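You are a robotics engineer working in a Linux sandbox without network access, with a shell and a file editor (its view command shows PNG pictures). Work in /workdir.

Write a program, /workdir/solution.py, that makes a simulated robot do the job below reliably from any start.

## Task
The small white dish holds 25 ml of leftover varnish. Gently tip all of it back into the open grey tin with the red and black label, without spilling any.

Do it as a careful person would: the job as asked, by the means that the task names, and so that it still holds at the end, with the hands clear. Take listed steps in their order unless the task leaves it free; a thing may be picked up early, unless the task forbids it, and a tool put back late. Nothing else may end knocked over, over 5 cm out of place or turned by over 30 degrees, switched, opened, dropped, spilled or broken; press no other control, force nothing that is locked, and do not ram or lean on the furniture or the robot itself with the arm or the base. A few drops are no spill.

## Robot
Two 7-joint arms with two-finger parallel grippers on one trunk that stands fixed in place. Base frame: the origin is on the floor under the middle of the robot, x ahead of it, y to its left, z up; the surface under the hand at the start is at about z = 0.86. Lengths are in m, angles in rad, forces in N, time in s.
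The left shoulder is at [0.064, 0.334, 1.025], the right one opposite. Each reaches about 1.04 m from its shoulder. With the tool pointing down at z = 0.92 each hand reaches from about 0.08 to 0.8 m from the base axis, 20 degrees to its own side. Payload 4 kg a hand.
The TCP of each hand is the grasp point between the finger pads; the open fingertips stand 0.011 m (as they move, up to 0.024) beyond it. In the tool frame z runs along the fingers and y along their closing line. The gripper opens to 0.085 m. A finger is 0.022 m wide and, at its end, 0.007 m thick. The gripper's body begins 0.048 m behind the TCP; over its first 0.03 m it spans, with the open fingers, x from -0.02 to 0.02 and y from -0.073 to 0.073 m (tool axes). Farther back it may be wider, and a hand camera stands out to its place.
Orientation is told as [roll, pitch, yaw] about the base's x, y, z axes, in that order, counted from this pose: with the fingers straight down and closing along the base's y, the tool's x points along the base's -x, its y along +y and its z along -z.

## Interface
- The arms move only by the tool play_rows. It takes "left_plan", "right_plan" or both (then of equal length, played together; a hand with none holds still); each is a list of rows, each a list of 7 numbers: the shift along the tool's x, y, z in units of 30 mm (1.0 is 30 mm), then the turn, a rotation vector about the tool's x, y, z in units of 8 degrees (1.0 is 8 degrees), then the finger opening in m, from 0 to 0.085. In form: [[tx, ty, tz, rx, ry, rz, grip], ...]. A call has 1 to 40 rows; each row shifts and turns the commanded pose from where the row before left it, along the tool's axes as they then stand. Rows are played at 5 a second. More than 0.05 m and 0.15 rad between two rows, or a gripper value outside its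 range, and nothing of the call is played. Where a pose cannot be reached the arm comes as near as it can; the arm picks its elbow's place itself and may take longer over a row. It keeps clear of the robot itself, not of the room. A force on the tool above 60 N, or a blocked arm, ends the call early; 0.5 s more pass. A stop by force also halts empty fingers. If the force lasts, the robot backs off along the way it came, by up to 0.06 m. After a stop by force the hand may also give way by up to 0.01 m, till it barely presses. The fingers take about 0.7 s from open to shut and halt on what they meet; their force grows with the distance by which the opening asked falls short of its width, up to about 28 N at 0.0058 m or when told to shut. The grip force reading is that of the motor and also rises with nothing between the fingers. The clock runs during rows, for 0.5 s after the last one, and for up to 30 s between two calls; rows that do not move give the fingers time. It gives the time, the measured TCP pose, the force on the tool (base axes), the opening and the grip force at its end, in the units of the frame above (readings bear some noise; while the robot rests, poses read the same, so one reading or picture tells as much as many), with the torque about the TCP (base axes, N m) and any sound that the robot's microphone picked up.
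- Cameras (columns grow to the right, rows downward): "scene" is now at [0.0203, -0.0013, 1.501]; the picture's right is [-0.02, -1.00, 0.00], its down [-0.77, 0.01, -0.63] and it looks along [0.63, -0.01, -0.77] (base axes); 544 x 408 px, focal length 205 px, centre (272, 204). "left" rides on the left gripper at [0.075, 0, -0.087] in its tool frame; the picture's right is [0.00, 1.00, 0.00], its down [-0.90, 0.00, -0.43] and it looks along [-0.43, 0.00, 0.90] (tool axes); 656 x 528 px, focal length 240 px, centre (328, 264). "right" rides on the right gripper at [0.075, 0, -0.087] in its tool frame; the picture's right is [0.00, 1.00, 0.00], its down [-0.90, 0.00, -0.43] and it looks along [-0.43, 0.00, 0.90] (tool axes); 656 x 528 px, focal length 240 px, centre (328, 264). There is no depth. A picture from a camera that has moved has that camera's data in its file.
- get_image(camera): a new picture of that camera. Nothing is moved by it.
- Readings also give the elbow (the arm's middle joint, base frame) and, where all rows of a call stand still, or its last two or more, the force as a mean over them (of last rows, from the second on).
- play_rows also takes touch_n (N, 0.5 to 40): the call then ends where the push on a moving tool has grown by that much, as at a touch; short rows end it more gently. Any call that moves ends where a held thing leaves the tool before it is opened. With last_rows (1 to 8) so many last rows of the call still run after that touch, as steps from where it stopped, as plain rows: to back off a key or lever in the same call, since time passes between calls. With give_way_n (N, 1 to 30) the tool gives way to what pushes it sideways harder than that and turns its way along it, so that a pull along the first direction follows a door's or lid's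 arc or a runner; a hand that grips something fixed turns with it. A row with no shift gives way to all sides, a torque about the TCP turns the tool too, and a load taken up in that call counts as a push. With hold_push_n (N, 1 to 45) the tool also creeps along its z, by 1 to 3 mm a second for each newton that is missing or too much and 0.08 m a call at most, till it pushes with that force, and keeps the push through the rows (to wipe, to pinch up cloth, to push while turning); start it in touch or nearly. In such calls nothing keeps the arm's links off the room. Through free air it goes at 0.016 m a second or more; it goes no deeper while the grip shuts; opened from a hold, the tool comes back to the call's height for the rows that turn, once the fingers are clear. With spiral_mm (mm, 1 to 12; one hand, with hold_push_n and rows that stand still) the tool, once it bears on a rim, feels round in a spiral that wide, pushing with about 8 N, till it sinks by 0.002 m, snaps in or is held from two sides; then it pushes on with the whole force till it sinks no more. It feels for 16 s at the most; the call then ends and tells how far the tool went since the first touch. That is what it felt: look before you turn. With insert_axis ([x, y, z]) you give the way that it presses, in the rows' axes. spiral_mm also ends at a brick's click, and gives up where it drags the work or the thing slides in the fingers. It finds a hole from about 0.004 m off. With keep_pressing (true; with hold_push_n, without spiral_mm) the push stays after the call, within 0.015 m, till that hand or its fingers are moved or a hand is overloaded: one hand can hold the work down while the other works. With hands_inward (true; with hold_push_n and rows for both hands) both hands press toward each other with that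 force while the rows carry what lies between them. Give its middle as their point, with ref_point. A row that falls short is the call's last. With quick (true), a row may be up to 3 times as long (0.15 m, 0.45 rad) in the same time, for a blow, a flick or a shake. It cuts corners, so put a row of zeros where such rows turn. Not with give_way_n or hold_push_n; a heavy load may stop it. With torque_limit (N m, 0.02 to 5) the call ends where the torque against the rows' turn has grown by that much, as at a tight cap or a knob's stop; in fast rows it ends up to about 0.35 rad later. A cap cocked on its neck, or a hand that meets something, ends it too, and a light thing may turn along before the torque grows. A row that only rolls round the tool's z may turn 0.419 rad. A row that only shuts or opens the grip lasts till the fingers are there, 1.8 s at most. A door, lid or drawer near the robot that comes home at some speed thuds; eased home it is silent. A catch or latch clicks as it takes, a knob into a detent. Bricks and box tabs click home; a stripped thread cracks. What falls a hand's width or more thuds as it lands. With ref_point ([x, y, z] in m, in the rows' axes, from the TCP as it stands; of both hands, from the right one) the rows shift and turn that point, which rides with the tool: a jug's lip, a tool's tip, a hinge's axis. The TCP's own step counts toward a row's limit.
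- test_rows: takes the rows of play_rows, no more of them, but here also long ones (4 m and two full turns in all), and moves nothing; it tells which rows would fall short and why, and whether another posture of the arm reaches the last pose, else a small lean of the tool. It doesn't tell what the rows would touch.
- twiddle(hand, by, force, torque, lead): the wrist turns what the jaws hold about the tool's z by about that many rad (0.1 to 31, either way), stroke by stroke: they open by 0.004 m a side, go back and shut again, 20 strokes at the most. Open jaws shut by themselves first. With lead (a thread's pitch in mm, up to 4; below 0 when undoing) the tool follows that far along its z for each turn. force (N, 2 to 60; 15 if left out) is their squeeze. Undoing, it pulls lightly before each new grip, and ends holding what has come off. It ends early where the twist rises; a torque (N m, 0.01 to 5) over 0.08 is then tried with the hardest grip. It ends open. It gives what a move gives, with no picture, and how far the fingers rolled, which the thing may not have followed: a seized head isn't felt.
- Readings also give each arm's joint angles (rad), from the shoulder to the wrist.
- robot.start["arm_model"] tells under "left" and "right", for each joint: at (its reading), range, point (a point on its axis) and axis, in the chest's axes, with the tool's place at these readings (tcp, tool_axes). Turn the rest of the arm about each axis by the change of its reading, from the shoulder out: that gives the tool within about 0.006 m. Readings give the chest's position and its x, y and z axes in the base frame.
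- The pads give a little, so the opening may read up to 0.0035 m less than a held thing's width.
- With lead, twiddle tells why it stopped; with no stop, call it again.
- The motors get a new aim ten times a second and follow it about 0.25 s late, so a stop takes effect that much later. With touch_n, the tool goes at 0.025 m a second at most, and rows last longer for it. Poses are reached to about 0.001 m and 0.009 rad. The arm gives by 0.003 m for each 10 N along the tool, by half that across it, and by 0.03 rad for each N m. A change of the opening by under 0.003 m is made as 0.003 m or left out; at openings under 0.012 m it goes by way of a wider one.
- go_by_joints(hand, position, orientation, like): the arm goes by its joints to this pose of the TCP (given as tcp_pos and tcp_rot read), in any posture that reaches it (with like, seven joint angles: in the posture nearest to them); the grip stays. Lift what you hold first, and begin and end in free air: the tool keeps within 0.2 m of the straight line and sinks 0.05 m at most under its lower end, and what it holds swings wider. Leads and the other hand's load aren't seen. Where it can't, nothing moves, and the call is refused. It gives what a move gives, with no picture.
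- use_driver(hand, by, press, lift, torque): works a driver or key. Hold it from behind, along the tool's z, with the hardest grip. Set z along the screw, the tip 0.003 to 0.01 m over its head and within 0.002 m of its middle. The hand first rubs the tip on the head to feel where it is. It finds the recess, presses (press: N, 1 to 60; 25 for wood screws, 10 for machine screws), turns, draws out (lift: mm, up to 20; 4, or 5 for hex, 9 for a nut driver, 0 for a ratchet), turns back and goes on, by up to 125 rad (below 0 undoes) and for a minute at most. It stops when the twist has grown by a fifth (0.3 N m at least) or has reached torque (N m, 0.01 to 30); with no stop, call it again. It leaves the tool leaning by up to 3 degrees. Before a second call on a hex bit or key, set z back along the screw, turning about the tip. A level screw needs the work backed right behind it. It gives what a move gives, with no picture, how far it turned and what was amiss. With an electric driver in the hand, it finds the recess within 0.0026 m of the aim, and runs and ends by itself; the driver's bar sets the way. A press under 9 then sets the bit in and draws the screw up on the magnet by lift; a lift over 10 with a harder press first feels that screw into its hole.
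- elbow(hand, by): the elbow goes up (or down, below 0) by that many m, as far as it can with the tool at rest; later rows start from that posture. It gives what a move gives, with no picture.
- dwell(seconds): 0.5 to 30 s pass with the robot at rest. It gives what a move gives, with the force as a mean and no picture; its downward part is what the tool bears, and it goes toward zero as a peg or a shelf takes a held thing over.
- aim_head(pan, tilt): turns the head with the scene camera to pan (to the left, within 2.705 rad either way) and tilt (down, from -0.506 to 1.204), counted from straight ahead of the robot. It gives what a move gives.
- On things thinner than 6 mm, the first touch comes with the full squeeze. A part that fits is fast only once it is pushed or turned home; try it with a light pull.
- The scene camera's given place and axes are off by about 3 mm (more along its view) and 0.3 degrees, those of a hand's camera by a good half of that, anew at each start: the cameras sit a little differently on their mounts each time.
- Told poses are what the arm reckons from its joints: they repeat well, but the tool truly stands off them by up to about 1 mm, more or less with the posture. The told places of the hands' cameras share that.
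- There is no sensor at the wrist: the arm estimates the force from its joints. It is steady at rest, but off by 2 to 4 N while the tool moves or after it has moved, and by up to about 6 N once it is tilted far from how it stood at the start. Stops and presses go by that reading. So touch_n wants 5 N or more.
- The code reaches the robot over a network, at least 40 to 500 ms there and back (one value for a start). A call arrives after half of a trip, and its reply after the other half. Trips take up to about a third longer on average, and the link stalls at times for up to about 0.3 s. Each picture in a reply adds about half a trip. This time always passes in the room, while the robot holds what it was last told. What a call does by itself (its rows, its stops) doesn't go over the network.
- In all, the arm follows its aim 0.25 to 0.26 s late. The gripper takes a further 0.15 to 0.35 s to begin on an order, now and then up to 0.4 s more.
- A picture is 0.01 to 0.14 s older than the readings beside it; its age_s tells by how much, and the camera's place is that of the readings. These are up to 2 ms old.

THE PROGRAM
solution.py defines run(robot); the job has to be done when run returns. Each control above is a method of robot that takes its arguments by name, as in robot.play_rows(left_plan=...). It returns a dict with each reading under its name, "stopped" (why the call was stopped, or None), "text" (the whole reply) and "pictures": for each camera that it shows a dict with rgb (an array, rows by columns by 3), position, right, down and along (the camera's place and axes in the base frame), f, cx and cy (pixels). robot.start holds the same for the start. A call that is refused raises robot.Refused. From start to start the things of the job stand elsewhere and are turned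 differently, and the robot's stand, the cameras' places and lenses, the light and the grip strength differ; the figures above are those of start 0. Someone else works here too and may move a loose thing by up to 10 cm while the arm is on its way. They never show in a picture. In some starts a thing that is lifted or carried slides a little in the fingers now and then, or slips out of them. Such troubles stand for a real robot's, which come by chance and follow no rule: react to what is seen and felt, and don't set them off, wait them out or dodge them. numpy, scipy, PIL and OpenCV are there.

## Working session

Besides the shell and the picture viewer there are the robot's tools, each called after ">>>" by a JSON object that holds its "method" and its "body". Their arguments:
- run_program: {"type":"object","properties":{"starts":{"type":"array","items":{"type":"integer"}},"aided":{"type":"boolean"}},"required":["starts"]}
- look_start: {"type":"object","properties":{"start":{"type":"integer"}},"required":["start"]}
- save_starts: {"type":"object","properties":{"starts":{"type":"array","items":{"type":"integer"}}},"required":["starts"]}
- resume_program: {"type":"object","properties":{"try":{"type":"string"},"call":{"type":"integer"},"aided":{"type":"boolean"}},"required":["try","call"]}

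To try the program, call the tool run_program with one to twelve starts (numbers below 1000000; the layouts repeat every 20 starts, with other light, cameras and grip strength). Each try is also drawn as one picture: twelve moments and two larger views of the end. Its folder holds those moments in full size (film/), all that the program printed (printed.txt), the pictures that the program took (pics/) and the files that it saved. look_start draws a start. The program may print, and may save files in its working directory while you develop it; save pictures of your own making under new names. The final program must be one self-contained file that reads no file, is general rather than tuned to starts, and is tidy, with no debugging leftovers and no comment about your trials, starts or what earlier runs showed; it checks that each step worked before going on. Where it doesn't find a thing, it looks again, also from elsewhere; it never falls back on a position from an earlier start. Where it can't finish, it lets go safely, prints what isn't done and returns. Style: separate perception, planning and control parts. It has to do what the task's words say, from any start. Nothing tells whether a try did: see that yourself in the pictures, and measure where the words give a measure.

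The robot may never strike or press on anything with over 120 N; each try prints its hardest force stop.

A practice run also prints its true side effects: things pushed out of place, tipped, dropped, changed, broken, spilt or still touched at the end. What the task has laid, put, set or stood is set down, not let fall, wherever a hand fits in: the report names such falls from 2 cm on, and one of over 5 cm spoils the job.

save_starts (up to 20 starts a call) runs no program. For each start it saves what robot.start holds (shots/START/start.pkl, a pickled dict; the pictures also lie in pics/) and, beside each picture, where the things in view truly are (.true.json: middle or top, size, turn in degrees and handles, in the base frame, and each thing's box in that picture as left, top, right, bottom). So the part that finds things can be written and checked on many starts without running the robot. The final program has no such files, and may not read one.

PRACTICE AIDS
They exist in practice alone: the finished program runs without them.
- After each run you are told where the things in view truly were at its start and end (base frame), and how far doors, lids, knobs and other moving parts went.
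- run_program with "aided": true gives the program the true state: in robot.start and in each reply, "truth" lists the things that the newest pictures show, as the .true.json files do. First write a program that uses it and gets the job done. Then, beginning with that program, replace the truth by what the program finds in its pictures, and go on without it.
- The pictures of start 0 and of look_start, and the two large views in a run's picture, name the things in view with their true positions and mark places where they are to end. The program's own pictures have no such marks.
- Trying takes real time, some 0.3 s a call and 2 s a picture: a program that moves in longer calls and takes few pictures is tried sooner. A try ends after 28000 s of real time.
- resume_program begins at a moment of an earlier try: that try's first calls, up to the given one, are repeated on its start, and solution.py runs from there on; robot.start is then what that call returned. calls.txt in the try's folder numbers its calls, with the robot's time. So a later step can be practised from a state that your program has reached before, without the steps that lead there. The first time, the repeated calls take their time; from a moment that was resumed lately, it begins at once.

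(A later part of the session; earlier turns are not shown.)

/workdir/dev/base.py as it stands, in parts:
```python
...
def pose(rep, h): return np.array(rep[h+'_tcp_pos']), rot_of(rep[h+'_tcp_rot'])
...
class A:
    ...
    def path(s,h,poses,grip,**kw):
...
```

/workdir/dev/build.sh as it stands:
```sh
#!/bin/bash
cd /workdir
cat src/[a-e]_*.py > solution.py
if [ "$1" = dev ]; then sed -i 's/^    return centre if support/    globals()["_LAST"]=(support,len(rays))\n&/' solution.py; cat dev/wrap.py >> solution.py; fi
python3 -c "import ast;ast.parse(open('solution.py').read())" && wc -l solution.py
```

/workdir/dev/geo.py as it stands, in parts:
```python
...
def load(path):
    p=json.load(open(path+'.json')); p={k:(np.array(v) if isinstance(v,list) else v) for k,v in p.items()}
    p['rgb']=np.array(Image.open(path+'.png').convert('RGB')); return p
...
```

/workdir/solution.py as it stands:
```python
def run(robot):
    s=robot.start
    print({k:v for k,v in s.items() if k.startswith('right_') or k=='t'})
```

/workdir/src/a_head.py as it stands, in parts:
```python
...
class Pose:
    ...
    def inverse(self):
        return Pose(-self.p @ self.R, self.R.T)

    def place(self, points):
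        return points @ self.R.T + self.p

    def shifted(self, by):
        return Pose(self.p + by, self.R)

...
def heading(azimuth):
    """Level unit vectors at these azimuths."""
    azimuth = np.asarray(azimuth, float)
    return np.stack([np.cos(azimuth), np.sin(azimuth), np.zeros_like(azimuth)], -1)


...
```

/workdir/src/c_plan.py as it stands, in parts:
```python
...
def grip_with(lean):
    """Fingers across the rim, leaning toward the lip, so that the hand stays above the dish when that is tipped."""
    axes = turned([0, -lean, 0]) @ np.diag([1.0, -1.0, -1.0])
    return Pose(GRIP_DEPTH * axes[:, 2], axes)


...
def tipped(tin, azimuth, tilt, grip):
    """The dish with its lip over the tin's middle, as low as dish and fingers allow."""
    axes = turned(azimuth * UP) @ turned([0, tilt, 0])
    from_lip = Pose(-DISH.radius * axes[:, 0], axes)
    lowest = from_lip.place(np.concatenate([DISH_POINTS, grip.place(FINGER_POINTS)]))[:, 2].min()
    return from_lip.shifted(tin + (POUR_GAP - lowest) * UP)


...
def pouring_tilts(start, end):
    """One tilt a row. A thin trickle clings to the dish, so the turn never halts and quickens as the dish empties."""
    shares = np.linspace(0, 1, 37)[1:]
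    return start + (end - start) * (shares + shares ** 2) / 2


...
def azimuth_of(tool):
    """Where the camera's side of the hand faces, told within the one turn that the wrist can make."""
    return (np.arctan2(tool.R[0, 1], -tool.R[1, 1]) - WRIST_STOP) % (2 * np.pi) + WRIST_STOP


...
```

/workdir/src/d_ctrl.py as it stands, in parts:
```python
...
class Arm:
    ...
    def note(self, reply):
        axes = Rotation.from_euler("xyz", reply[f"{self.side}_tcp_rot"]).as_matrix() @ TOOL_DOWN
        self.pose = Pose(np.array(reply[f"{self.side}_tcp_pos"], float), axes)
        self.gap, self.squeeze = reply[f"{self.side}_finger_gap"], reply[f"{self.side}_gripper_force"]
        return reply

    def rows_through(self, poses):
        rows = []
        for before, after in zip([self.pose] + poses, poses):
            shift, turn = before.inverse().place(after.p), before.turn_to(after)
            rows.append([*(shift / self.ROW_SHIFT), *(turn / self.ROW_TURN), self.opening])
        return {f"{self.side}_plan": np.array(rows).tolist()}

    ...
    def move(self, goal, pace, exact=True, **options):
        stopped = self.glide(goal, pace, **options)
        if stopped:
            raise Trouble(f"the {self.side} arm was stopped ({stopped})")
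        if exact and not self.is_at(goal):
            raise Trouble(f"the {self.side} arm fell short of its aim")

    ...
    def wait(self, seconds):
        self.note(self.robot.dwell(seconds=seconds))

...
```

>>> {"method": "resume_program", "body": {"try": "037_start544434", "call": 39, "aided": true}}

```text
start 544434: the program ran to its end; ended at 85 s after 0 calls; force stops 0; side effects: glue dish tipped; spilled 1 ml, and the words allow no drop; glue dish is still touched; picture: runs/038_start544434/film.png
truly, at the start (base frame, m): glue dish middle [0.533, -0.037, 0.881], turned -109.0 degrees; polyurethane tin middle [0.357, -0.121, 0.926], turned -137.0 degrees; sander switch middle [0.307, -0.03, 0.999], slid to -0.004 (shut -0.004, open 0.004); speed dial middle [0.238, 0.053, 1.012], turned to 100.0 degrees (shut 0.0, open 200.0); orbital sander middle [0.255, 0.031, 0.951], turned 128.0 degrees; green-jawed bar clamp middle [0.345, -0.406, 0.904], turned 70.0 degrees; beer caddy middle [0.392, 0.256, 0.942], turned 32.0 degrees; block plane middle [0.3, -0.297, 0.926], turned 33.0 degrees; black-jawed bar clamp middle [0.4, -0.383, 0.915], turned 60.0 degrees; black-jawed bar clamp middle [0.49, -0.331, 0.945], turned 79.0 degrees; clamp trigger middle [0.401, -0.363, 0.948], turned to -0.0 degrees (shut 0.0, open 22.0); cardboard box lid middle [0.307, -0.3, 0.904], turned to -0.0 degrees (shut 0.0, open 150.0); clamp release lever middle [0.435, -0.357, 0.948], turned to -0.0 degrees (shut 0.0, open 14.0); clamp trigger middle [0.313, -0.379, 0.942], turned to -0.0 degrees (shut 0.0, open 22.0); dust box middle [0.209, 0.09, 0.912], turned 128.0 degrees; claw hammer middle [0.346, -0.249, 0.872], turned 4.0 degrees
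truly, at the end (base frame, m): glue dish middle [0.355, -0.116, 1.038], turned -153.0 degrees; polyurethane tin middle [0.357, -0.121, 0.926], turned -137.0 degrees; sander switch middle [0.307, -0.03, 0.999], slid to -0.004 (shut -0.004, open 0.004); orbital sander middle [0.255, 0.031, 0.951], turned 128.0 degrees; claw hammer middle [0.346, -0.249, 0.872], turned 4.0 degrees; wood shaving middle [0.418, -0.025, 0.871], turned 120.0 degrees; black-jawed bar clamp middle [0.491, -0.331, 0.945], turned 79.0 degrees; green-jawed bar clamp middle [0.345, -0.406, 0.904], turned 70.0 degrees; black-jawed bar clamp middle [0.4, -0.383, 0.915], turned 60.0 degrees; speed dial middle [0.238, 0.053, 1.012], turned to 100.0 degrees (shut 0.0, open 200.0); sanding pad middle [0.275, 0.005, 0.872], turned to 0.0 degrees (shut 0.0, open 360.0); block plane middle [0.3, -0.297, 0.926], turned 33.0 degrees; cardboard box lid middle [0.307, -0.3, 0.904], turned to -0.0 degrees (shut 0.0, open 150.0); black-jawed bar clamp middle [0.502, -0.309, 0.895], turned 79.0 degrees; small cardboard box middle [0.307, -0.3, 0.882], turned 86.0 degrees; clamp trigger middle [0.46, -0.323, 0.925], turned to -0.0 degrees (shut 0.0, open 22.0)
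truly, parts that move: sander switch slides from -4 (shut) to 4 (open) mm: -4 at the start, -4 to -4 on the way, -4 at the end; speed dial turns from 0 (shut) to 200 (open) degrees: 100 at the start, 100 to 100 on the way, 100 at the end; clamp trigger turns from 0 (shut) to 22 (open) degrees: -0 at the start, -0 to -0 on the way, -0 at the end; cardboard box lid turns from 0 (shut) to 150 (open) degrees: -0 at the start, -0 to -0 on the way, -0 at the end; clamp release lever turns from 0 (shut) to 14 (open) degrees: -0 at the start, -0 to -0 on the way, -0 at the end; clamp trigger turns from 0 (shut) to 22 (open) degrees: -0 at the start, -0 to -0 on the way, -0 at the end; clamp trigger turns from 0 (shut) to 22 (open) degrees: -0 at the start, -0 to -0 on the way, -0 at the end; sanding pad turns from 0 (shut) to 360 (open) degrees: 0 at the start, 0 to 0 on the way, 0 at the end
{'t': 84.8, 'right_tcp_pos': [0.359, -0.122, 1.0344], 'right_tcp_rot': [0.005, -1.15, 2.201], 'right_contact_force': [-0.4, 0.8, -0.4], 'right_mean force': [-0.19, 0.79, -0.33], 'right_torque': [-0.25, 0.2, 0.06], 'right_finger_gap': 0.0659, 'right_gripper_force': 39.7, 'right_joint angles': [-0.38, 0.663, -0.522, 1.707, -0.639, 1.532, -0.826], 'right_elbow': [0.296, -0.4311, 1.3579]}
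```

>>> {"method": "resume_program", "body": {"try": "037_start544434", "call": 38, "aided": true}}

```text
start 544434: the program ran to its end; ended at 78 s after 0 calls; force stops 0; side effects: glue dish tipped; spilled 1 ml, and the words allow no drop; glue dish is still touched; picture: runs/039_start544434/film.png
truly, at the start (base frame, m): glue dish middle [0.533, -0.037, 0.881], turned -109.0 degrees; polyurethane tin middle [0.357, -0.121, 0.926], turned -137.0 degrees; sander switch middle [0.307, -0.03, 0.999], slid to -0.004 (shut -0.004, open 0.004); speed dial middle [0.238, 0.053, 1.012], turned to 100.0 degrees (shut 0.0, open 200.0); orbital sander middle [0.255, 0.031, 0.951], turned 128.0 degrees; green-jawed bar clamp middle [0.345, -0.406, 0.904], turned 70.0 degrees; beer caddy middle [0.392, 0.256, 0.942], turned 32.0 degrees; block plane middle [0.3, -0.297, 0.926], turned 33.0 degrees; black-jawed bar clamp middle [0.4, -0.383, 0.915], turned 60.0 degrees; black-jawed bar clamp middle [0.49, -0.331, 0.945], turned 79.0 degrees; clamp trigger middle [0.401, -0.363, 0.948], turned to -0.0 degrees (shut 0.0, open 22.0); cardboard box lid middle [0.307, -0.3, 0.904], turned to -0.0 degrees (shut 0.0, open 150.0); clamp release lever middle [0.435, -0.357, 0.948], turned to -0.0 degrees (shut 0.0, open 14.0); clamp trigger middle [0.313, -0.379, 0.942], turned to -0.0 degrees (shut 0.0, open 22.0); dust box middle [0.209, 0.09, 0.912], turned 128.0 degrees; claw hammer middle [0.346, -0.249, 0.872], turned 4.0 degrees
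truly, at the end (base frame, m): glue dish middle [0.355, -0.116, 1.038], turned -153.0 degrees; polyurethane tin middle [0.357, -0.121, 0.926], turned -137.0 degrees; sander switch middle [0.307, -0.03, 0.999], slid to -0.004 (shut -0.004, open 0.004); orbital sander middle [0.255, 0.031, 0.951], turned 128.0 degrees; claw hammer middle [0.346, -0.249, 0.872], turned 4.0 degrees; wood shaving middle [0.418, -0.025, 0.871], turned 120.0 degrees; black-jawed bar clamp middle [0.491, -0.331, 0.945], turned 79.0 degrees; green-jawed bar clamp middle [0.345, -0.406, 0.904], turned 70.0 degrees; black-jawed bar clamp middle [0.4, -0.383, 0.915], turned 60.0 degrees; speed dial middle [0.238, 0.053, 1.012], turned to 100.0 degrees (shut 0.0, open 200.0); sanding pad middle [0.275, 0.005, 0.872], turned to 0.0 degrees (shut 0.0, open 360.0); block plane middle [0.3, -0.297, 0.926], turned 33.0 degrees; cardboard box lid middle [0.307, -0.3, 0.904], turned to -0.0 degrees (shut 0.0, open 150.0); black-jawed bar clamp middle [0.502, -0.309, 0.895], turned 79.0 degrees; small cardboard box middle [0.307, -0.3, 0.882], turned 86.0 degrees; clamp trigger middle [0.46, -0.323, 0.925], turned to -0.0 degrees (shut 0.0, open 22.0)
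truly, parts that move: sander switch slides from -4 (shut) to 4 (open) mm: -4 at the start, -4 to -4 on the way, -4 at the end; speed dial turns from 0 (shut) to 200 (open) degrees: 100 at the start, 100 to 100 on the way, 100 at the end; clamp trigger turns from 0 (shut) to 22 (open) degrees: -0 at the start, -0 to -0 on the way, -0 at the end; cardboard box lid turns from 0 (shut) to 150 (open) degrees: -0 at the start, -0 to -0 on the way, -0 at the end; clamp release lever turns from 0 (shut) to 14 (open) degrees: -0 at the start, -0 to -0 on the way, -0 at the end; clamp trigger turns from 0 (shut) to 22 (open) degrees: -0 at the start, -0 to -0 on the way, -0 at the end; clamp trigger turns from 0 (shut) to 22 (open) degrees: -0 at the start, -0 to -0 on the way, -0 at the end; sanding pad turns from 0 (shut) to 360 (open) degrees: 0 at the start, 0 to 0 on the way, 0 at the end
{'t': 78.1, 'right_tcp_pos': [0.3587, -0.122, 1.0345], 'right_tcp_rot': [0.006, -1.148, 2.201], 'right_contact_force': [-0.3, 0.8, -0.3], 'right_torque': [-0.26, 0.21, 0.07], 'right_finger_gap': 0.0659, 'right_gripper_force': 39.6, 'right_joint angles': [-0.38, 0.661, -0.524, 1.707, -0.639, 1.532, -0.826], 'right_elbow': [0.296, -0.431, 1.359]}
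```

>>> {"method": "resume_program", "body": {"try": "037_start544434", "call": 37, "aided": true}}

```text
start 544434: the program ran to its end; ended at 70 s after 0 calls; force stops 0; side effects: glue dish is still touched; picture: runs/040_start544434/film.png
truly, at the start (base frame, m): glue dish middle [0.533, -0.037, 0.881], turned -109.0 degrees; polyurethane tin middle [0.357, -0.121, 0.926], turned -137.0 degrees; sander switch middle [0.307, -0.03, 0.999], slid to -0.004 (shut -0.004, open 0.004); speed dial middle [0.238, 0.053, 1.012], turned to 100.0 degrees (shut 0.0, open 200.0); orbital sander middle [0.255, 0.031, 0.951], turned 128.0 degrees; green-jawed bar clamp middle [0.345, -0.406, 0.904], turned 70.0 degrees; beer caddy middle [0.392, 0.256, 0.942], turned 32.0 degrees; block plane middle [0.3, -0.297, 0.926], turned 33.0 degrees; black-jawed bar clamp middle [0.4, -0.383, 0.915], turned 60.0 degrees; black-jawed bar clamp middle [0.49, -0.331, 0.945], turned 79.0 degrees; clamp trigger middle [0.401, -0.363, 0.948], turned to -0.0 degrees (shut 0.0, open 22.0); cardboard box lid middle [0.307, -0.3, 0.904], turned to -0.0 degrees (shut 0.0, open 150.0); clamp release lever middle [0.435, -0.357, 0.948], turned to -0.0 degrees (shut 0.0, open 14.0); clamp trigger middle [0.313, -0.379, 0.942], turned to -0.0 degrees (shut 0.0, open 22.0); dust box middle [0.209, 0.09, 0.912], turned 128.0 degrees; claw hammer middle [0.346, -0.249, 0.872], turned 4.0 degrees
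truly, at the end (base frame, m): glue dish middle [0.336, -0.092, 1.027], turned -112.0 degrees; polyurethane tin middle [0.357, -0.121, 0.926], turned -137.0 degrees; sander switch middle [0.307, -0.03, 0.999], slid to -0.004 (shut -0.004, open 0.004); orbital sander middle [0.255, 0.031, 0.951], turned 128.0 degrees; speed dial middle [0.238, 0.053, 1.012], turned to 100.0 degrees (shut 0.0, open 200.0); wood shaving middle [0.418, -0.025, 0.871], turned 120.0 degrees; sanding pad middle [0.275, 0.005, 0.872], turned to 0.0 degrees (shut 0.0, open 360.0); claw hammer middle [0.346, -0.249, 0.872], turned 4.0 degrees; black-jawed bar clamp middle [0.491, -0.331, 0.945], turned 79.0 degrees; green-jawed bar clamp middle [0.345, -0.406, 0.904], turned 70.0 degrees; black-jawed bar clamp middle [0.4, -0.383, 0.915], turned 60.0 degrees; block plane middle [0.3, -0.297, 0.926], turned 33.0 degrees; cardboard box lid middle [0.307, -0.3, 0.904], turned to -0.0 degrees (shut 0.0, open 150.0); glue cap middle [0.447, 0.572, 1.097], turned 28.0 degrees; dust box middle [0.209, 0.09, 0.912], turned 128.0 degrees; small cardboard box middle [0.307, -0.3, 0.882], turned 86.0 degrees
truly, parts that move: sander switch slides from -4 (shut) to 4 (open) mm: -4 at the start, -4 to -4 on the way, -4 at the end; speed dial turns from 0 (shut) to 200 (open) degrees: 100 at the start, 100 to 100 on the way, 100 at the end; clamp trigger turns from 0 (shut) to 22 (open) degrees: -0 at the start, -0 to -0 on the way, -0 at the end; cardboard box lid turns from 0 (shut) to 150 (open) degrees: -0 at the start, -0 to -0 on the way, -0 at the end; clamp release lever turns from 0 (shut) to 14 (open) degrees: -0 at the start, -0 to -0 on the way, -0 at the end; clamp trigger turns from 0 (shut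) to 22 (open) degrees: -0 at the start, -0 to -0 on the way, -0 at the end; clamp trigger turns from 0 (shut) to 22 (open) degrees: -0 at the start, -0 to -0 on the way, -0 at the end; sanding pad turns from 0 (shut) to 360 (open) degrees: 0 at the start, 0 to 0 on the way, 0 at the end
{'t': 70.2, 'right_tcp_pos': [0.3375, -0.0946, 1.0354], 'right_tcp_rot': [-0.001, 0.449, 2.212], 'right_contact_force': [-0.5, -0.3, 0.2], 'right_torque': [-0.09, 0.13, 0.12], 'right_finger_gap': 0.0672, 'right_gripper_force': 43.4, 'right_joint angles': [0.648, 0.293, -0.52, 1.693, 0.534, 1.454, -2.229], 'right_elbow': [0.158, -0.264, 1.429]}
```

View /workdir/runs/039_start544434/film.png

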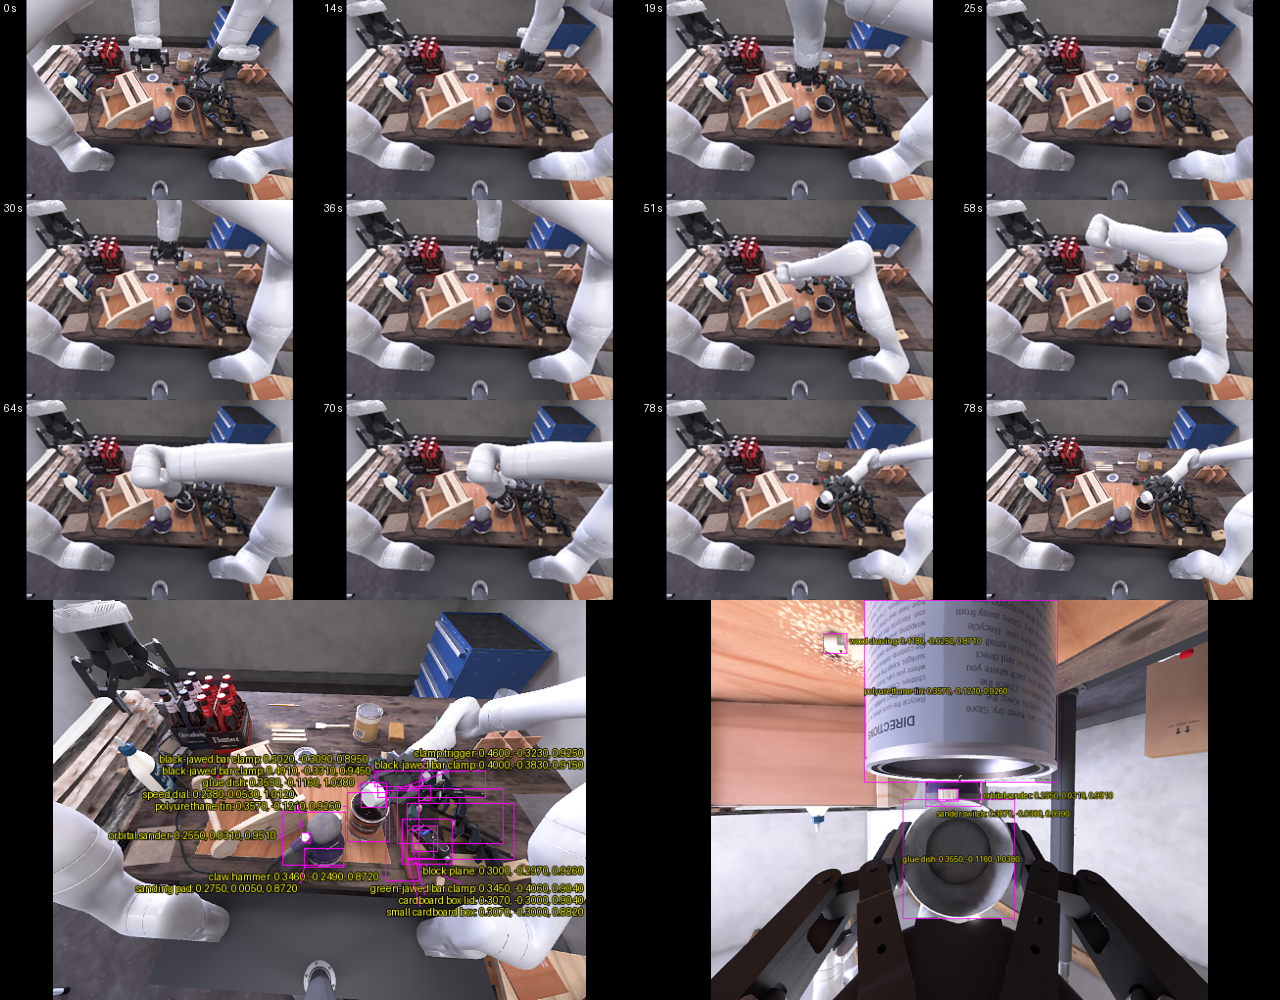

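```bash
cd /workdir; cat > dev/poury.py <<'E'

def run(robot):
    global POUR_GAP
    A=Arm(robot,'right'); A.opening=SHUT
    lean=np.radians(36); grip=grip_with(lean).shifted(np.array([0.002,0,-0.002]))
    fr=A.pose@grip.inverse()
    az=azimuth_of(A.pose)
    lip=fr.place(np.array([DISH.radius,0,0]))
    t0=np.arccos(fr.R[2,2])
    ref=tipped(np.zeros(3),az,np.radians(10),grip)
    tin=fr.p-ref.p
    print('az',np.degrees(az),'tilt',np.degrees(t0),'lip',lip,'tin',tin)
    POUR_GAP=X.get('gap',0.02)
    def fwd(t):
        f=X.get('fwd',0)
        return f(np.degrees(t)) if callable(f) else f
    def at(t): return tipped(tin+fwd(t)*heading(az)+X.get('side',0)*heading(az+np.pi/2),az,t,grip)@grip
    if 'gap' in X or 'fwd' in X or 'side' in X: A.move(at(np.radians(10)),GENTLE)
    top=np.radians(X.get('top',102))
    if 'rate' in X:
        T=np.radians(list(np.arange(10,102,X['rate']/5))[1:]+[102])
    else:
        T=pouring_tilts(t0,np.radians(102))
    T=[t for t in T if t<=top+1e-6]
    if X.get('back'):
        T=T+[T[-1]-k*0.1 for k in range(1,4)]
    if 'steps' in X:
        for t in X['steps']: A.move(at(np.radians(t)),GENTLE)
    else:
      for i in range(0,len(T),40):
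        A.note(robot.play_rows(**A.rows_through([at(t) for t in T[i:i+40]])))
    A.wait(2)
E
cat > dev/py.sh <<'E'
cd /workdir; cat src/[a-d]_*.py > solution.py; echo "X=dict($1)" >> solution.py; cat dev/poury.py >> solution.py
E
bash dev/py.sh ""
```

```text
(no output)
```

>>> {"method": "resume_program", "body": {"try": "037_start544434", "call": 37}}

```text
start 544434: the program ran to its end; ended at 81 s after 2 calls; force stops 0; side effects: glue dish tipped; glue dish is still touched; picture: runs/041_start544434/film.png
truly, at the start (base frame, m): glue dish middle [0.533, -0.037, 0.881], turned -109.0 degrees; polyurethane tin middle [0.357, -0.121, 0.926], turned -137.0 degrees; sander switch middle [0.307, -0.03, 0.999], slid to -0.004 (shut -0.004, open 0.004); speed dial middle [0.238, 0.053, 1.012], turned to 100.0 degrees (shut 0.0, open 200.0); orbital sander middle [0.255, 0.031, 0.951], turned 128.0 degrees; green-jawed bar clamp middle [0.345, -0.406, 0.904], turned 70.0 degrees; beer caddy middle [0.392, 0.256, 0.942], turned 32.0 degrees; block plane middle [0.3, -0.297, 0.926], turned 33.0 degrees; black-jawed bar clamp middle [0.4, -0.383, 0.915], turned 60.0 degrees; black-jawed bar clamp middle [0.49, -0.331, 0.945], turned 79.0 degrees; clamp trigger middle [0.401, -0.363, 0.948], turned to -0.0 degrees (shut 0.0, open 22.0); cardboard box lid middle [0.307, -0.3, 0.904], turned to -0.0 degrees (shut 0.0, open 150.0); clamp release lever middle [0.435, -0.357, 0.948], turned to -0.0 degrees (shut 0.0, open 14.0); clamp trigger middle [0.313, -0.379, 0.942], turned to -0.0 degrees (shut 0.0, open 22.0); dust box middle [0.209, 0.09, 0.912], turned 128.0 degrees; claw hammer middle [0.346, -0.249, 0.872], turned 4.0 degrees
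truly, at the end (base frame, m): glue dish middle [0.351, -0.113, 1.04], turned -151.0 degrees; polyurethane tin middle [0.357, -0.121, 0.926], turned -137.0 degrees; sander switch middle [0.307, -0.03, 0.999], slid to -0.004 (shut -0.004, open 0.004); orbital sander middle [0.255, 0.031, 0.951], turned 128.0 degrees; wood shaving middle [0.418, -0.025, 0.871], turned 120.0 degrees; claw hammer middle [0.346, -0.249, 0.872], turned 4.0 degrees; black-jawed bar clamp middle [0.491, -0.331, 0.945], turned 79.0 degrees; speed dial middle [0.238, 0.053, 1.012], turned to 100.0 degrees (shut 0.0, open 200.0); green-jawed bar clamp middle [0.345, -0.406, 0.904], turned 70.0 degrees; black-jawed bar clamp middle [0.4, -0.383, 0.915], turned 60.0 degrees; sanding pad middle [0.275, 0.005, 0.872], turned to 0.0 degrees (shut 0.0, open 360.0); block plane middle [0.3, -0.297, 0.926], turned 33.0 degrees; cardboard box lid middle [0.307, -0.3, 0.904], turned to -0.0 degrees (shut 0.0, open 150.0); black-jawed bar clamp middle [0.502, -0.309, 0.895], turned 79.0 degrees; small cardboard box middle [0.307, -0.3, 0.882], turned 86.0 degrees; glue cap middle [0.447, 0.572, 1.097], turned 28.0 degrees
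truly, parts that move: sander switch slides from -4 (shut) to 4 (open) mm: -4 at the start, -4 to -4 on the way, -4 at the end; speed dial turns from 0 (shut) to 200 (open) degrees: 100 at the start, 100 to 100 on the way, 100 at the end; clamp trigger turns from 0 (shut) to 22 (open) degrees: -0 at the start, -0 to -0 on the way, -0 at the end; cardboard box lid turns from 0 (shut) to 150 (open) degrees: -0 at the start, -0 to -0 on the way, -0 at the end; clamp release lever turns from 0 (shut) to 14 (open) degrees: -0 at the start, -0 to -0 on the way, -0 at the end; clamp trigger turns from 0 (shut) to 22 (open) degrees: -0 at the start, -0 to -0 on the way, -0 at the end; sanding pad turns from 0 (shut) to 360 (open) degrees: 0 at the start, 0 to 0 on the way, 0 at the end
az -53.23686562526647 tilt 10.274312061806054 lip [ 0.35525916 -0.11837218  1.03616485] tin [ 0.35527192 -0.11839839  0.98753246]
```

```bash
cd /workdir; cat > /tmp/fit.py <<'E'
import sys; sys.path.insert(0,'dev')
from clean_v2 import *
az=np.radians(-53.24)
def f(x):
    g=grip_with(np.radians(36)).shifted(np.array([x[0],x[5],x[1]]))
    a=(tipped(x[2:5],az,np.radians(10),g)@g).p-[0.3375,-0.0946,1.0354]
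    b=(tipped(x[2:5],az,np.radians(102),g)@g).p-[0.3587,-0.122,1.0345]
    return np.r_[a,b,0.01*x[5]]
r=least_squares(f,[0,0,.357,-.121,.985,0],x_scale=1e-3); print(r.x.round(4),r.fun.round(4))
import json
from PIL import Image
def view(n,hold=True):
    j=json.load(open(f'runs/037_start544434/pics/{n}_right.json')); j['rgb']=np.array(Image.open(f'runs/037_start544434/pics/{n}_right.png').convert('RGB')); return j
for n in ('033','037','040','045','054'):
    j=view(n); print(n,{k:v for k,v in j.items() if k!='rgb'})
E
python3 /tmp/fit.py
```

```text
[ 3.000e-04  1.400e-03  3.562e-01 -1.191e-01  9.838e-01 -0.000e+00] [ 0.0002  0.0002 -0.     -0.0002 -0.0002 -0.     -0.    ]
033 {'position': [0.5403, -0.0446, 1.0043], 'right': [-0.7687, -0.6396, 0.0002], 'down': [-0.629, 0.7559, -0.1816], 'along': [0.116, -0.1397, -0.9833], 'f': 239.7, 'cx': 328.0, 'cy': 264.0, 'age_s': 0.051}
037 {'position': [0.5397, -0.044, 1.0239], 'right': [-0.7689, -0.6394, 0.0019], 'down': [-0.6285, 0.7552, -0.1862], 'along': [0.1176, -0.1443, -0.9826], 'f': 239.7, 'cx': 328.0, 'cy': 264.0, 'age_s': 0.035}
040 {'position': [0.5409, -0.0444, 1.1891], 'right': [-0.7673, -0.6412, -0.0003], 'down': [-0.6302, 0.7542, -0.1847], 'along': [0.1187, -0.1415, -0.9828], 'f': 239.7, 'cx': 328.0, 'cy': 264.0, 'age_s': 0.04}
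045 {'position': [0.3524, -0.1176, 1.1475], 'right': [-0.8063, -0.5915, -0.0049], 'down': [-0.5914, 0.8062, -0.0161], 'along': [0.0135, -0.0101, -0.9999], 'f': 239.7, 'cx': 328.0, 'cy': 264.0, 'age_s': 0.029}
054 {'position': [0.3424, -0.1016, 1.1472], 'right': [-0.805, -0.5934, 0.0012], 'down': [-0.5835, 0.7912, -0.1829], 'along': [0.1075, -0.1479, -0.9832], 'f': 239.7, 'cx': 328.0, 'cy': 264.0, 'age_s': 0.043}
```

```bash
cd /workdir; sed -i 's/np.array(\[0.002,0,-0.002\])/np.array([0.0003,0,0.0014])/' dev/poury.py; bash dev/py.sh ""
```

```text
(no output)
```

>>> {"method": "resume_program", "body": {"try": "037_start544434", "call": 37}}

```text
start 544434: the program ran to its end; ended at 81 s after 2 calls; force stops 0; side effects: glue dish tipped; glue dish is still touched; picture: runs/042_start544434/film.png
truly, at the start (base frame, m): glue dish middle [0.533, -0.037, 0.881], turned -109.0 degrees; polyurethane tin middle [0.357, -0.121, 0.926], turned -137.0 degrees; sander switch middle [0.307, -0.03, 0.999], slid to -0.004 (shut -0.004, open 0.004); speed dial middle [0.238, 0.053, 1.012], turned to 100.0 degrees (shut 0.0, open 200.0); orbital sander middle [0.255, 0.031, 0.951], turned 128.0 degrees; green-jawed bar clamp middle [0.345, -0.406, 0.904], turned 70.0 degrees; beer caddy middle [0.392, 0.256, 0.942], turned 32.0 degrees; block plane middle [0.3, -0.297, 0.926], turned 33.0 degrees; black-jawed bar clamp middle [0.4, -0.383, 0.915], turned 60.0 degrees; black-jawed bar clamp middle [0.49, -0.331, 0.945], turned 79.0 degrees; clamp trigger middle [0.401, -0.363, 0.948], turned to -0.0 degrees (shut 0.0, open 22.0); cardboard box lid middle [0.307, -0.3, 0.904], turned to -0.0 degrees (shut 0.0, open 150.0); clamp release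 lever middle [0.435, -0.357, 0.948], turned to -0.0 degrees (shut 0.0, open 14.0); clamp trigger middle [0.313, -0.379, 0.942], turned to -0.0 degrees (shut 0.0, open 22.0); dust box middle [0.209, 0.09, 0.912], turned 128.0 degrees; claw hammer middle [0.346, -0.249, 0.872], turned 4.0 degrees
truly, at the end (base frame, m): glue dish middle [0.354, -0.117, 1.038], turned -151.0 degrees; polyurethane tin middle [0.357, -0.121, 0.926], turned -137.0 degrees; sander switch middle [0.307, -0.03, 0.999], slid to -0.004 (shut -0.004, open 0.004); orbital sander middle [0.255, 0.031, 0.951], turned 128.0 degrees; claw hammer middle [0.346, -0.249, 0.872], turned 4.0 degrees; wood shaving middle [0.418, -0.025, 0.871], turned 120.0 degrees; black-jawed bar clamp middle [0.491, -0.331, 0.945], turned 79.0 degrees; green-jawed bar clamp middle [0.345, -0.406, 0.904], turned 70.0 degrees; black-jawed bar clamp middle [0.4, -0.383, 0.915], turned 60.0 degrees; speed dial middle [0.238, 0.053, 1.012], turned to 100.0 degrees (shut 0.0, open 200.0); sanding pad middle [0.275, 0.005, 0.872], turned to 0.0 degrees (shut 0.0, open 360.0); block plane middle [0.3, -0.297, 0.926], turned 33.0 degrees; cardboard box lid middle [0.307, -0.3, 0.904], turned to -0.0 degrees (shut 0.0, open 150.0); black-jawed bar clamp middle [0.502, -0.309, 0.895], turned 79.0 degrees; small cardboard box middle [0.307, -0.3, 0.882], turned 86.0 degrees; clamp trigger middle [0.46, -0.323, 0.925], turned to -0.0 degrees (shut 0.0, open 22.0)
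truly, parts that move: sander switch slides from -4 (shut) to 4 (open) mm: -4 at the start, -4 to -4 on the way, -4 at the end; speed dial turns from 0 (shut) to 200 (open) degrees: 100 at the start, 100 to 100 on the way, 100 at the end; clamp trigger turns from 0 (shut) to 22 (open) degrees: -0 at the start, -0 to -0 on the way, -0 at the end; cardboard box lid turns from 0 (shut) to 150 (open) degrees: -0 at the start, -0 to -0 on the way, -0 at the end; clamp release lever turns from 0 (shut) to 14 (open) degrees: -0 at the start, -0 to -0 on the way, -0 at the end; clamp trigger turns from 0 (shut) to 22 (open) degrees: -0 at the start, -0 to -0 on the way, -0 at the end; sanding pad turns from 0 (shut) to 360 (open) degrees: 0 at the start, 0 to 0 on the way, 0 at the end; clamp trigger turns from 0 (shut) to 22 (open) degrees: -0 at the start, -0 to -0 on the way, -0 at the end
az -53.23686562526647 tilt 10.274312061806054 lip [ 0.35589999 -0.11922446  1.03251616] tin [ 0.35591275 -0.11925067  0.98388377]
```

```bash
cd /workdir; cat >> dev/poury.py <<'E'
    print('gap',A.gap,A.squeeze,A.pose.p, Rotation.from_matrix(A.pose.R@TOOL_DOWN).as_euler('xyz'))
E
bash dev/py.sh ""; ls runs/*/log.txt | wc -l; f=$(ls runs/*/log.txt | tail -1); echo $f; tail -25 $f | cut -c1-260
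```

```text
53
runs/036_start7/log.txt
 67  124.0 get_ check_grip>_see>see_grip               p[505, -66, 911] g67.2 F[-0.5, 1.2, -3.2] D[505, -63, 901] y-11.0 t0 rel[-8.2, -0.3, 6.7] T[357, -121]
GRIP [-0.1  3.  -0.9] share 1.00
 68  129.3 play _lift>lift_dish>follow                 p[502, -67, 1073] g67.2 F[-1.3, 1.6, -1.8] D[501, -64, 1062] y-12.0 t0 rel[-8.8, 0.3, 7.1] T[357, -121]
 69  129.3 get_ check_grip>_see>see_grip               p[502, -67, 1073] g67.2 F[-1.3, 1.6, -1.8] D[501, -64, 1062] y-12.0 t0 rel[-8.8, 0.3, 7.1] T[357, -121]
GRIP [ 0.1  2.8 -0.8] share 1.00
 70  134.6 play aim_at_tin>go_over_tin>follow          p[341, -90, 1072] g67.2 F[-1.6, 1.9, -2.5] D[340, -88, 1062] y5.0 t0 rel[-7.8, -0.2, 6.7] T[357, -121]
 71  136.7 play aim_at_tin>go_over_tin>follow          p[341, -92, 1034] g67.2 F[-0.9, 1.2, -2.2] D[340, -90, 1024] y5.0 t0 rel[-7.8, 0.5, 7.2] T[357, -121]
 72  139.5 play tip_to>tip_through>follow              p[341, -91, 1037] g67.2 F[-1.1, -0.6, -2.7] D[339, -88, 1027] y5.0 t10 rel[-7.7, -0.0, 7.5] T[357, -121]
 73  139.5 get_ check_grip>_see>see_grip               p[341, -91, 1037] g67.2 F[-1.1, -0.6, -2.7] D[339, -88, 1027] y5.0 t10 rel[-7.7, -0.0, 7.5] T[357, -121]
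GRIP [ 0.1  2.7 -0.7] share 1.00
TIN True [ 2.3 -1.5  0. ] support 1.00 rays 54
 74  141.2 play aim_at_tin>follow                      p[344, -92, 1036] g67.2 F[-0.6, 0.1, -3.0] D[342, -89, 1027] y5.0 t11 rel[-7.6, 0.3, 6.9] T[357, -121]
 75  149.2 play empty_dish>tip_through>follow          p[358, -123, 1038] g67.2 F[2.3, 3.0, -2.4] D[354, -114, 1042] y31.0 t102 rel[-7.9, -0.4, 7.2] T[357, -121]
 76  156.0 dwel empty_dish>wait                        p[358, -123, 1038] g67.2 F[2.3, 2.8, -2.2] D[354, -114, 1042] y31.0 t102 rel[-7.9, -0.0, 7.3] T[357, -121] q[-0.339, 0.548, -0.326, 1.848, -0.798, 1.501, -0.731]
 77  163.8 play tip_to>tip_through>follow              p[344, -92, 1034] g67.2 F[-0.9, -0.1, -1.0] D[343, -90, 1024] y5.0 t0 rel[-7.8, -0.4, 6.9] T[357, -121]
 78  163.8 get_ empty_dish>_see>see_grip               p[344, -92, 1034] g67.2 F[-0.9, -0.1, -1.0] D[343, -90, 1024] y5.0 t0 rel[-7.8, -0.4, 6.9] T[357, -121]
GRIP [ 0.3  3.1 -0. ] share 0.01
 79  166.3 play carry_home>rise_level>follow           p[343, -93, 1072] g67.2 F[-0.8, 0.0, -0.7] D[342, -91, 1061] y5.0 t0 rel[-7.9, 0.5, 7.5] T[357, -121]
 80  171.6 play carry_home>follow                      p[514, -25, 1072] g67.2 F[-0.4, 1.9, -2.6] D[514, -23, 1061] y-11.0 t0 rel[-8.1, -0.1, 7.2] T[357, -121]
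 81  179.2 play _set_down>set_down>follow              p[515, -26, 915] g67.2 F[0.2, 1.2, -0.7] D[514, -24, 905] y-11.0 t0 rel[-7.5, 0.3, 7.2] T[357, -121]
 82  183.2 play _set_down>set_down>follow              p[514, -26, 892] g67.2 F[-1.2, 2.6, -0.8] D[513, -23, 881] y-11.0 t0 rel[-8.8, 0.4, 7.2] T[357, -121] STOP stopped in row 16 (right hand): the force on the tool changed by as much as was asked; the command
 83  184.6 play set_down>set_fingers>follow            p[514, -26, 892] g84.8 F[-1.0, 2.6, -1.6] D[514, -23, 881] y-11.0 t0 rel[-8.6, -0.5, 7.3] T[357, -121]
 84  187.7 play withdraw>follow                        p[514, -26, 922] g84.8 F[-0.1, 1.1, -0.6] D[514, -23, 881] y-11.0 t0 T[357, -121]
 85  191.4 play withdraw>follow                        p[512, -27, 1101] g84.8 F[-1.3, 2.8, -1.5] D[514, -23, 881] y-11.0 t0 T[357, -121]
 86  191.4 get_ check_home                             p[512, -27, 1101] g84.8 F[-1.3, 2.8, -1.5] D[514, -23, 881] y-11.0 t0 T[357, -121]
```

>>> {"method": "resume_program", "body": {"try": "037_start544434", "call": 37}}

```text
start 544434: the program ran to its end; ended at 81 s after 2 calls; force stops 0; side effects: glue dish tipped; glue dish is still touched; picture: runs/043_start544434/film.png
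truly, at the start (base frame, m): glue dish middle [0.533, -0.037, 0.881], turned -109.0 degrees; polyurethane tin middle [0.357, -0.121, 0.926], turned -137.0 degrees; sander switch middle [0.307, -0.03, 0.999], slid to -0.004 (shut -0.004, open 0.004); speed dial middle [0.238, 0.053, 1.012], turned to 100.0 degrees (shut 0.0, open 200.0); orbital sander middle [0.255, 0.031, 0.951], turned 128.0 degrees; green-jawed bar clamp middle [0.345, -0.406, 0.904], turned 70.0 degrees; beer caddy middle [0.392, 0.256, 0.942], turned 32.0 degrees; block plane middle [0.3, -0.297, 0.926], turned 33.0 degrees; black-jawed bar clamp middle [0.4, -0.383, 0.915], turned 60.0 degrees; black-jawed bar clamp middle [0.49, -0.331, 0.945], turned 79.0 degrees; clamp trigger middle [0.401, -0.363, 0.948], turned to -0.0 degrees (shut 0.0, open 22.0); cardboard box lid middle [0.307, -0.3, 0.904], turned to -0.0 degrees (shut 0.0, open 150.0); clamp release lever middle [0.435, -0.357, 0.948], turned to -0.0 degrees (shut 0.0, open 14.0); clamp trigger middle [0.313, -0.379, 0.942], turned to -0.0 degrees (shut 0.0, open 22.0); dust box middle [0.209, 0.09, 0.912], turned 128.0 degrees; claw hammer middle [0.346, -0.249, 0.872], turned 4.0 degrees
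truly, at the end (base frame, m): glue dish middle [0.354, -0.117, 1.038], turned -151.0 degrees; polyurethane tin middle [0.357, -0.121, 0.926], turned -137.0 degrees; sander switch middle [0.307, -0.03, 0.999], slid to -0.004 (shut -0.004, open 0.004); orbital sander middle [0.255, 0.031, 0.951], turned 128.0 degrees; claw hammer middle [0.346, -0.249, 0.872], turned 4.0 degrees; wood shaving middle [0.418, -0.025, 0.871], turned 120.0 degrees; black-jawed bar clamp middle [0.491, -0.331, 0.945], turned 79.0 degrees; green-jawed bar clamp middle [0.345, -0.406, 0.904], turned 70.0 degrees; black-jawed bar clamp middle [0.4, -0.383, 0.915], turned 60.0 degrees; speed dial middle [0.238, 0.053, 1.012], turned to 100.0 degrees (shut 0.0, open 200.0); sanding pad middle [0.275, 0.005, 0.872], turned to 0.0 degrees (shut 0.0, open 360.0); block plane middle [0.3, -0.297, 0.926], turned 33.0 degrees; cardboard box lid middle [0.307, -0.3, 0.904], turned to -0.0 degrees (shut 0.0, open 150.0); black-jawed bar clamp middle [0.502, -0.309, 0.895], turned 79.0 degrees; small cardboard box middle [0.307, -0.3, 0.882], turned 86.0 degrees; clamp trigger middle [0.46, -0.323, 0.925], turned to -0.0 degrees (shut 0.0, open 22.0)
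truly, parts that move: sander switch slides from -4 (shut) to 4 (open) mm: -4 at the start, -4 to -4 on the way, -4 at the end; speed dial turns from 0 (shut) to 200 (open) degrees: 100 at the start, 100 to 100 on the way, 100 at the end; clamp trigger turns from 0 (shut) to 22 (open) degrees: -0 at the start, -0 to -0 on the way, -0 at the end; cardboard box lid turns from 0 (shut) to 150 (open) degrees: -0 at the start, -0 to -0 on the way, -0 at the end; clamp release lever turns from 0 (shut) to 14 (open) degrees: -0 at the start, -0 to -0 on the way, -0 at the end; clamp trigger turns from 0 (shut) to 22 (open) degrees: -0 at the start, -0 to -0 on the way, -0 at the end; sanding pad turns from 0 (shut) to 360 (open) degrees: 0 at the start, 0 to 0 on the way, 0 at the end; clamp trigger turns from 0 (shut) to 22 (open) degrees: -0 at the start, -0 to -0 on the way, -0 at the end
az -53.23686562526647 tilt 10.274312061806054 lip [ 0.35589999 -0.11922446  1.03251616] tin [ 0.35591275 -0.11925067  0.98388377]
gap 0.0672 43.2 [ 0.3582 -0.1228  1.0341] [ 0.005 -1.152  2.204]
```

```bash
cd /workdir; python3 - <<'E'
import re,glob
for f in sorted(glob.glob('runs/*/log.txt')):
    prev=None; out=[]
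    for l in open(f):
        m=re.match(r'\s*(\d+)\s+([\d.]+)\s+\S+\s+(\S+)\s+p\[.*?\] g([\d.]+)',l)
        if not m: continue
        g=float(m[4])
        if prev and 50<prev<75 and g<75 and abs(g-prev)>0.35: out.append(f'{m[1]}@{m[2]} {m[3][:24]} {prev}->{g}')
        prev=g
    if out: print(f[5:-8],'; '.join(out)[:300])
E
bash dev/build.sh dev
```

```text
008_start3 40@78.1 empty_dish>tip_to 66.0->65.5; 44@94.0 empty_dish>tip_to 65.5->64.7; 46@101.9 empty_dish>tip_to 64.7->64.0
009_start9 36@74.4 aim_at_tin 66.0->65.5
021_start0 35@60.0 lift_dish>follow 66.0->65.6; 80@156.1 tip_to>tip_through>follo 67.6->66.8; 83@163.0 let_go>put_back>follow 66.8->66.4
021_start17 35@67.5 aim_at_tin>go_over_tin>f 67.0->66.2
022_start11 36@64.2 aim_at_tin>go_over_tin>f 67.2->66.7; 46@104.8 let_go>set_down>follow 66.7->66.0
022_start13 49@136.0 let_go>carry_back>follow 66.8->66.1
022_start14 38@72.0 empty_dish>tip_through>f 67.2->66.8
022_start15 49@72.8 aim_at_tin>go_over_tin>f 67.1->66.4; 54@87.1 empty_dish>tip_through>f 66.4->65.2; 59@108.7 let_go>carry_back>follow 65.2->64.1
022_start19 42@89.5 empty_dish>tip_through>f 66.5->66.0; 44@104.3 tip_to>tip_through>follo 66.0->65.3; 47@112.8 let_go>carry_back>follow 65.3->64.3
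022_start8 43@68.4 tip_to>tip_through>follo 67.2->66.0; 46@77.5 empty_dish>tip_through>f 66.0->65.6; 48@91.8 tip_to>tip_through>follo 65.6->65.2
024_start24 75@145.5 let_go>set_down>follow 67.2->65.9
024_start26 42@94.2 let_go>carry_back>follow 67.2->66.4; 89@219.2 let_go>set_down>follow 66.1->65.2
025_start100 33@68.6 aim_at_tin>go_over_tin>f 66.5->66.0; 40@97.6 tip_to>tip_through>follo 66.0->64.1
025_start103 33@60.0 aim_at_tin>go_over_tin>f 66.5->66.0; 38@73.7 empty_dish>tip_through>f 66.0->65.3
025_start109 33@61.5 aim_at_tin>go_over_tin>f 66.5->66.0; 40@89.0 tip_to>tip_through>follo 66.0->65.5
025_start112 37@65.8 aim_at_tin>go_over_tin>f 66.8->66.0; 44@94.0 tip_to>tip_through>follo 66.0->65.2; 46@96.1 carry_back>rise_level>fo 65.2->64.4
025_start113 33@67.8 aim_at_tin>go_over_tin>f 66.0->65.6; 40@96.5 tip_to>tip_through>follo 65.6->64.9; 42@98.6 carry_back>rise_level>fo 64.9->64.5
025_start118 38@78.9 empty_dish>tip_through>f 66.3->65.7
033_start341221 40@88.5 tip_to>tip_through>follo 67.2->66.4; 44@103.8 set_down>follow 66.4->65.6
930 solution.py
```

>>> {"method": "run_program", "body": {"starts": [544434], "aided": true}}

```text
start 544434: the program ran to its end; ended at 120 s after 49 calls; force stops 0; side effects: none; picture: runs/044_start544434/film.png
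truly, at the start (base frame, m): glue dish middle [0.533, -0.037, 0.881], turned -109.0 degrees; polyurethane tin middle [0.357, -0.121, 0.926], turned -137.0 degrees; sander switch middle [0.307, -0.03, 0.999], slid to -0.004 (shut -0.004, open 0.004); speed dial middle [0.238, 0.053, 1.012], turned to 100.0 degrees (shut 0.0, open 200.0); orbital sander middle [0.255, 0.031, 0.951], turned 128.0 degrees; green-jawed bar clamp middle [0.345, -0.406, 0.904], turned 70.0 degrees; beer caddy middle [0.392, 0.256, 0.942], turned 32.0 degrees; block plane middle [0.3, -0.297, 0.926], turned 33.0 degrees; black-jawed bar clamp middle [0.4, -0.383, 0.915], turned 60.0 degrees; black-jawed bar clamp middle [0.49, -0.331, 0.945], turned 79.0 degrees; clamp trigger middle [0.401, -0.363, 0.948], turned to -0.0 degrees (shut 0.0, open 22.0); cardboard box lid middle [0.307, -0.3, 0.904], turned to -0.0 degrees (shut 0.0, open 150.0); clamp release lever middle [0.435, -0.357, 0.948], turned to -0.0 degrees (shut 0.0, open 14.0); clamp trigger middle [0.313, -0.379, 0.942], turned to -0.0 degrees (shut 0.0, open 22.0); dust box middle [0.209, 0.09, 0.912], turned 128.0 degrees; claw hammer middle [0.346, -0.249, 0.872], turned 4.0 degrees
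truly, at the end (base frame, m): glue dish middle [0.529, -0.038, 0.881], turned -111.0 degrees; polyurethane tin middle [0.357, -0.121, 0.926], turned -137.0 degrees; glue cap middle [0.447, 0.572, 1.097], turned 28.0 degrees; sander switch middle [0.307, -0.03, 0.999], slid to -0.004 (shut -0.004, open 0.004); black-jawed bar clamp middle [0.491, -0.331, 0.945], turned 79.0 degrees; mains adapter middle [0.632, -0.097, 0.88], turned 82.0 degrees; green-jawed bar clamp middle [0.554, -0.309, 0.913], turned 68.0 degrees; wood shaving middle [0.553, 0.052, 0.871], turned 175.0 degrees; wood shaving middle [0.519, 0.053, 0.869], turned -130.0 degrees; wood shaving middle [0.418, -0.025, 0.871], turned 120.0 degrees; black-jawed bar clamp middle [0.502, -0.309, 0.895], turned 79.0 degrees; bottle cap middle [0.706, 0.451, 1.09], turned -23.0 degrees; bottle cap middle [0.717, 0.385, 1.09], turned -70.0 degrees; spring clamp handle middle [0.63, -0.161, 0.869], turned to -0.0 degrees (shut 0.0, open 34.0); beer caddy middle [0.392, 0.256, 0.942], turned 32.0 degrees; speed dial middle [0.238, 0.053, 1.012], turned to 100.0 degrees (shut 0.0, open 200.0)
truly, parts that move: sander switch slides from -4 (shut) to 4 (open) mm: -4 at the start, -4 to -4 on the way, -4 at the end; speed dial turns from 0 (shut) to 200 (open) degrees: 100 at the start, 100 to 100 on the way, 100 at the end; clamp trigger turns from 0 (shut) to 22 (open) degrees: -0 at the start, -0 to -0 on the way, -0 at the end; cardboard box lid turns from 0 (shut) to 150 (open) degrees: -0 at the start, -0 to -0 on the way, -0 at the end; clamp release lever turns from 0 (shut) to 14 (open) degrees: -0 at the start, -0 to -0 on the way, -0 at the end; clamp trigger turns from 0 (shut) to 22 (open) degrees: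 -0 at the start, -0 to -0 on the way, -0 at the end; clamp trigger turns from 0 (shut) to 22 (open) degrees: -0 at the start, -0 to -0 on the way, -0 at the end; sanding pad turns from 0 (shut) to 360 (open) degrees: 0 at the start, 0 to 0 on the way, 0 at the end
Done: the varnish is in the tin and the dish stands in its place.
```

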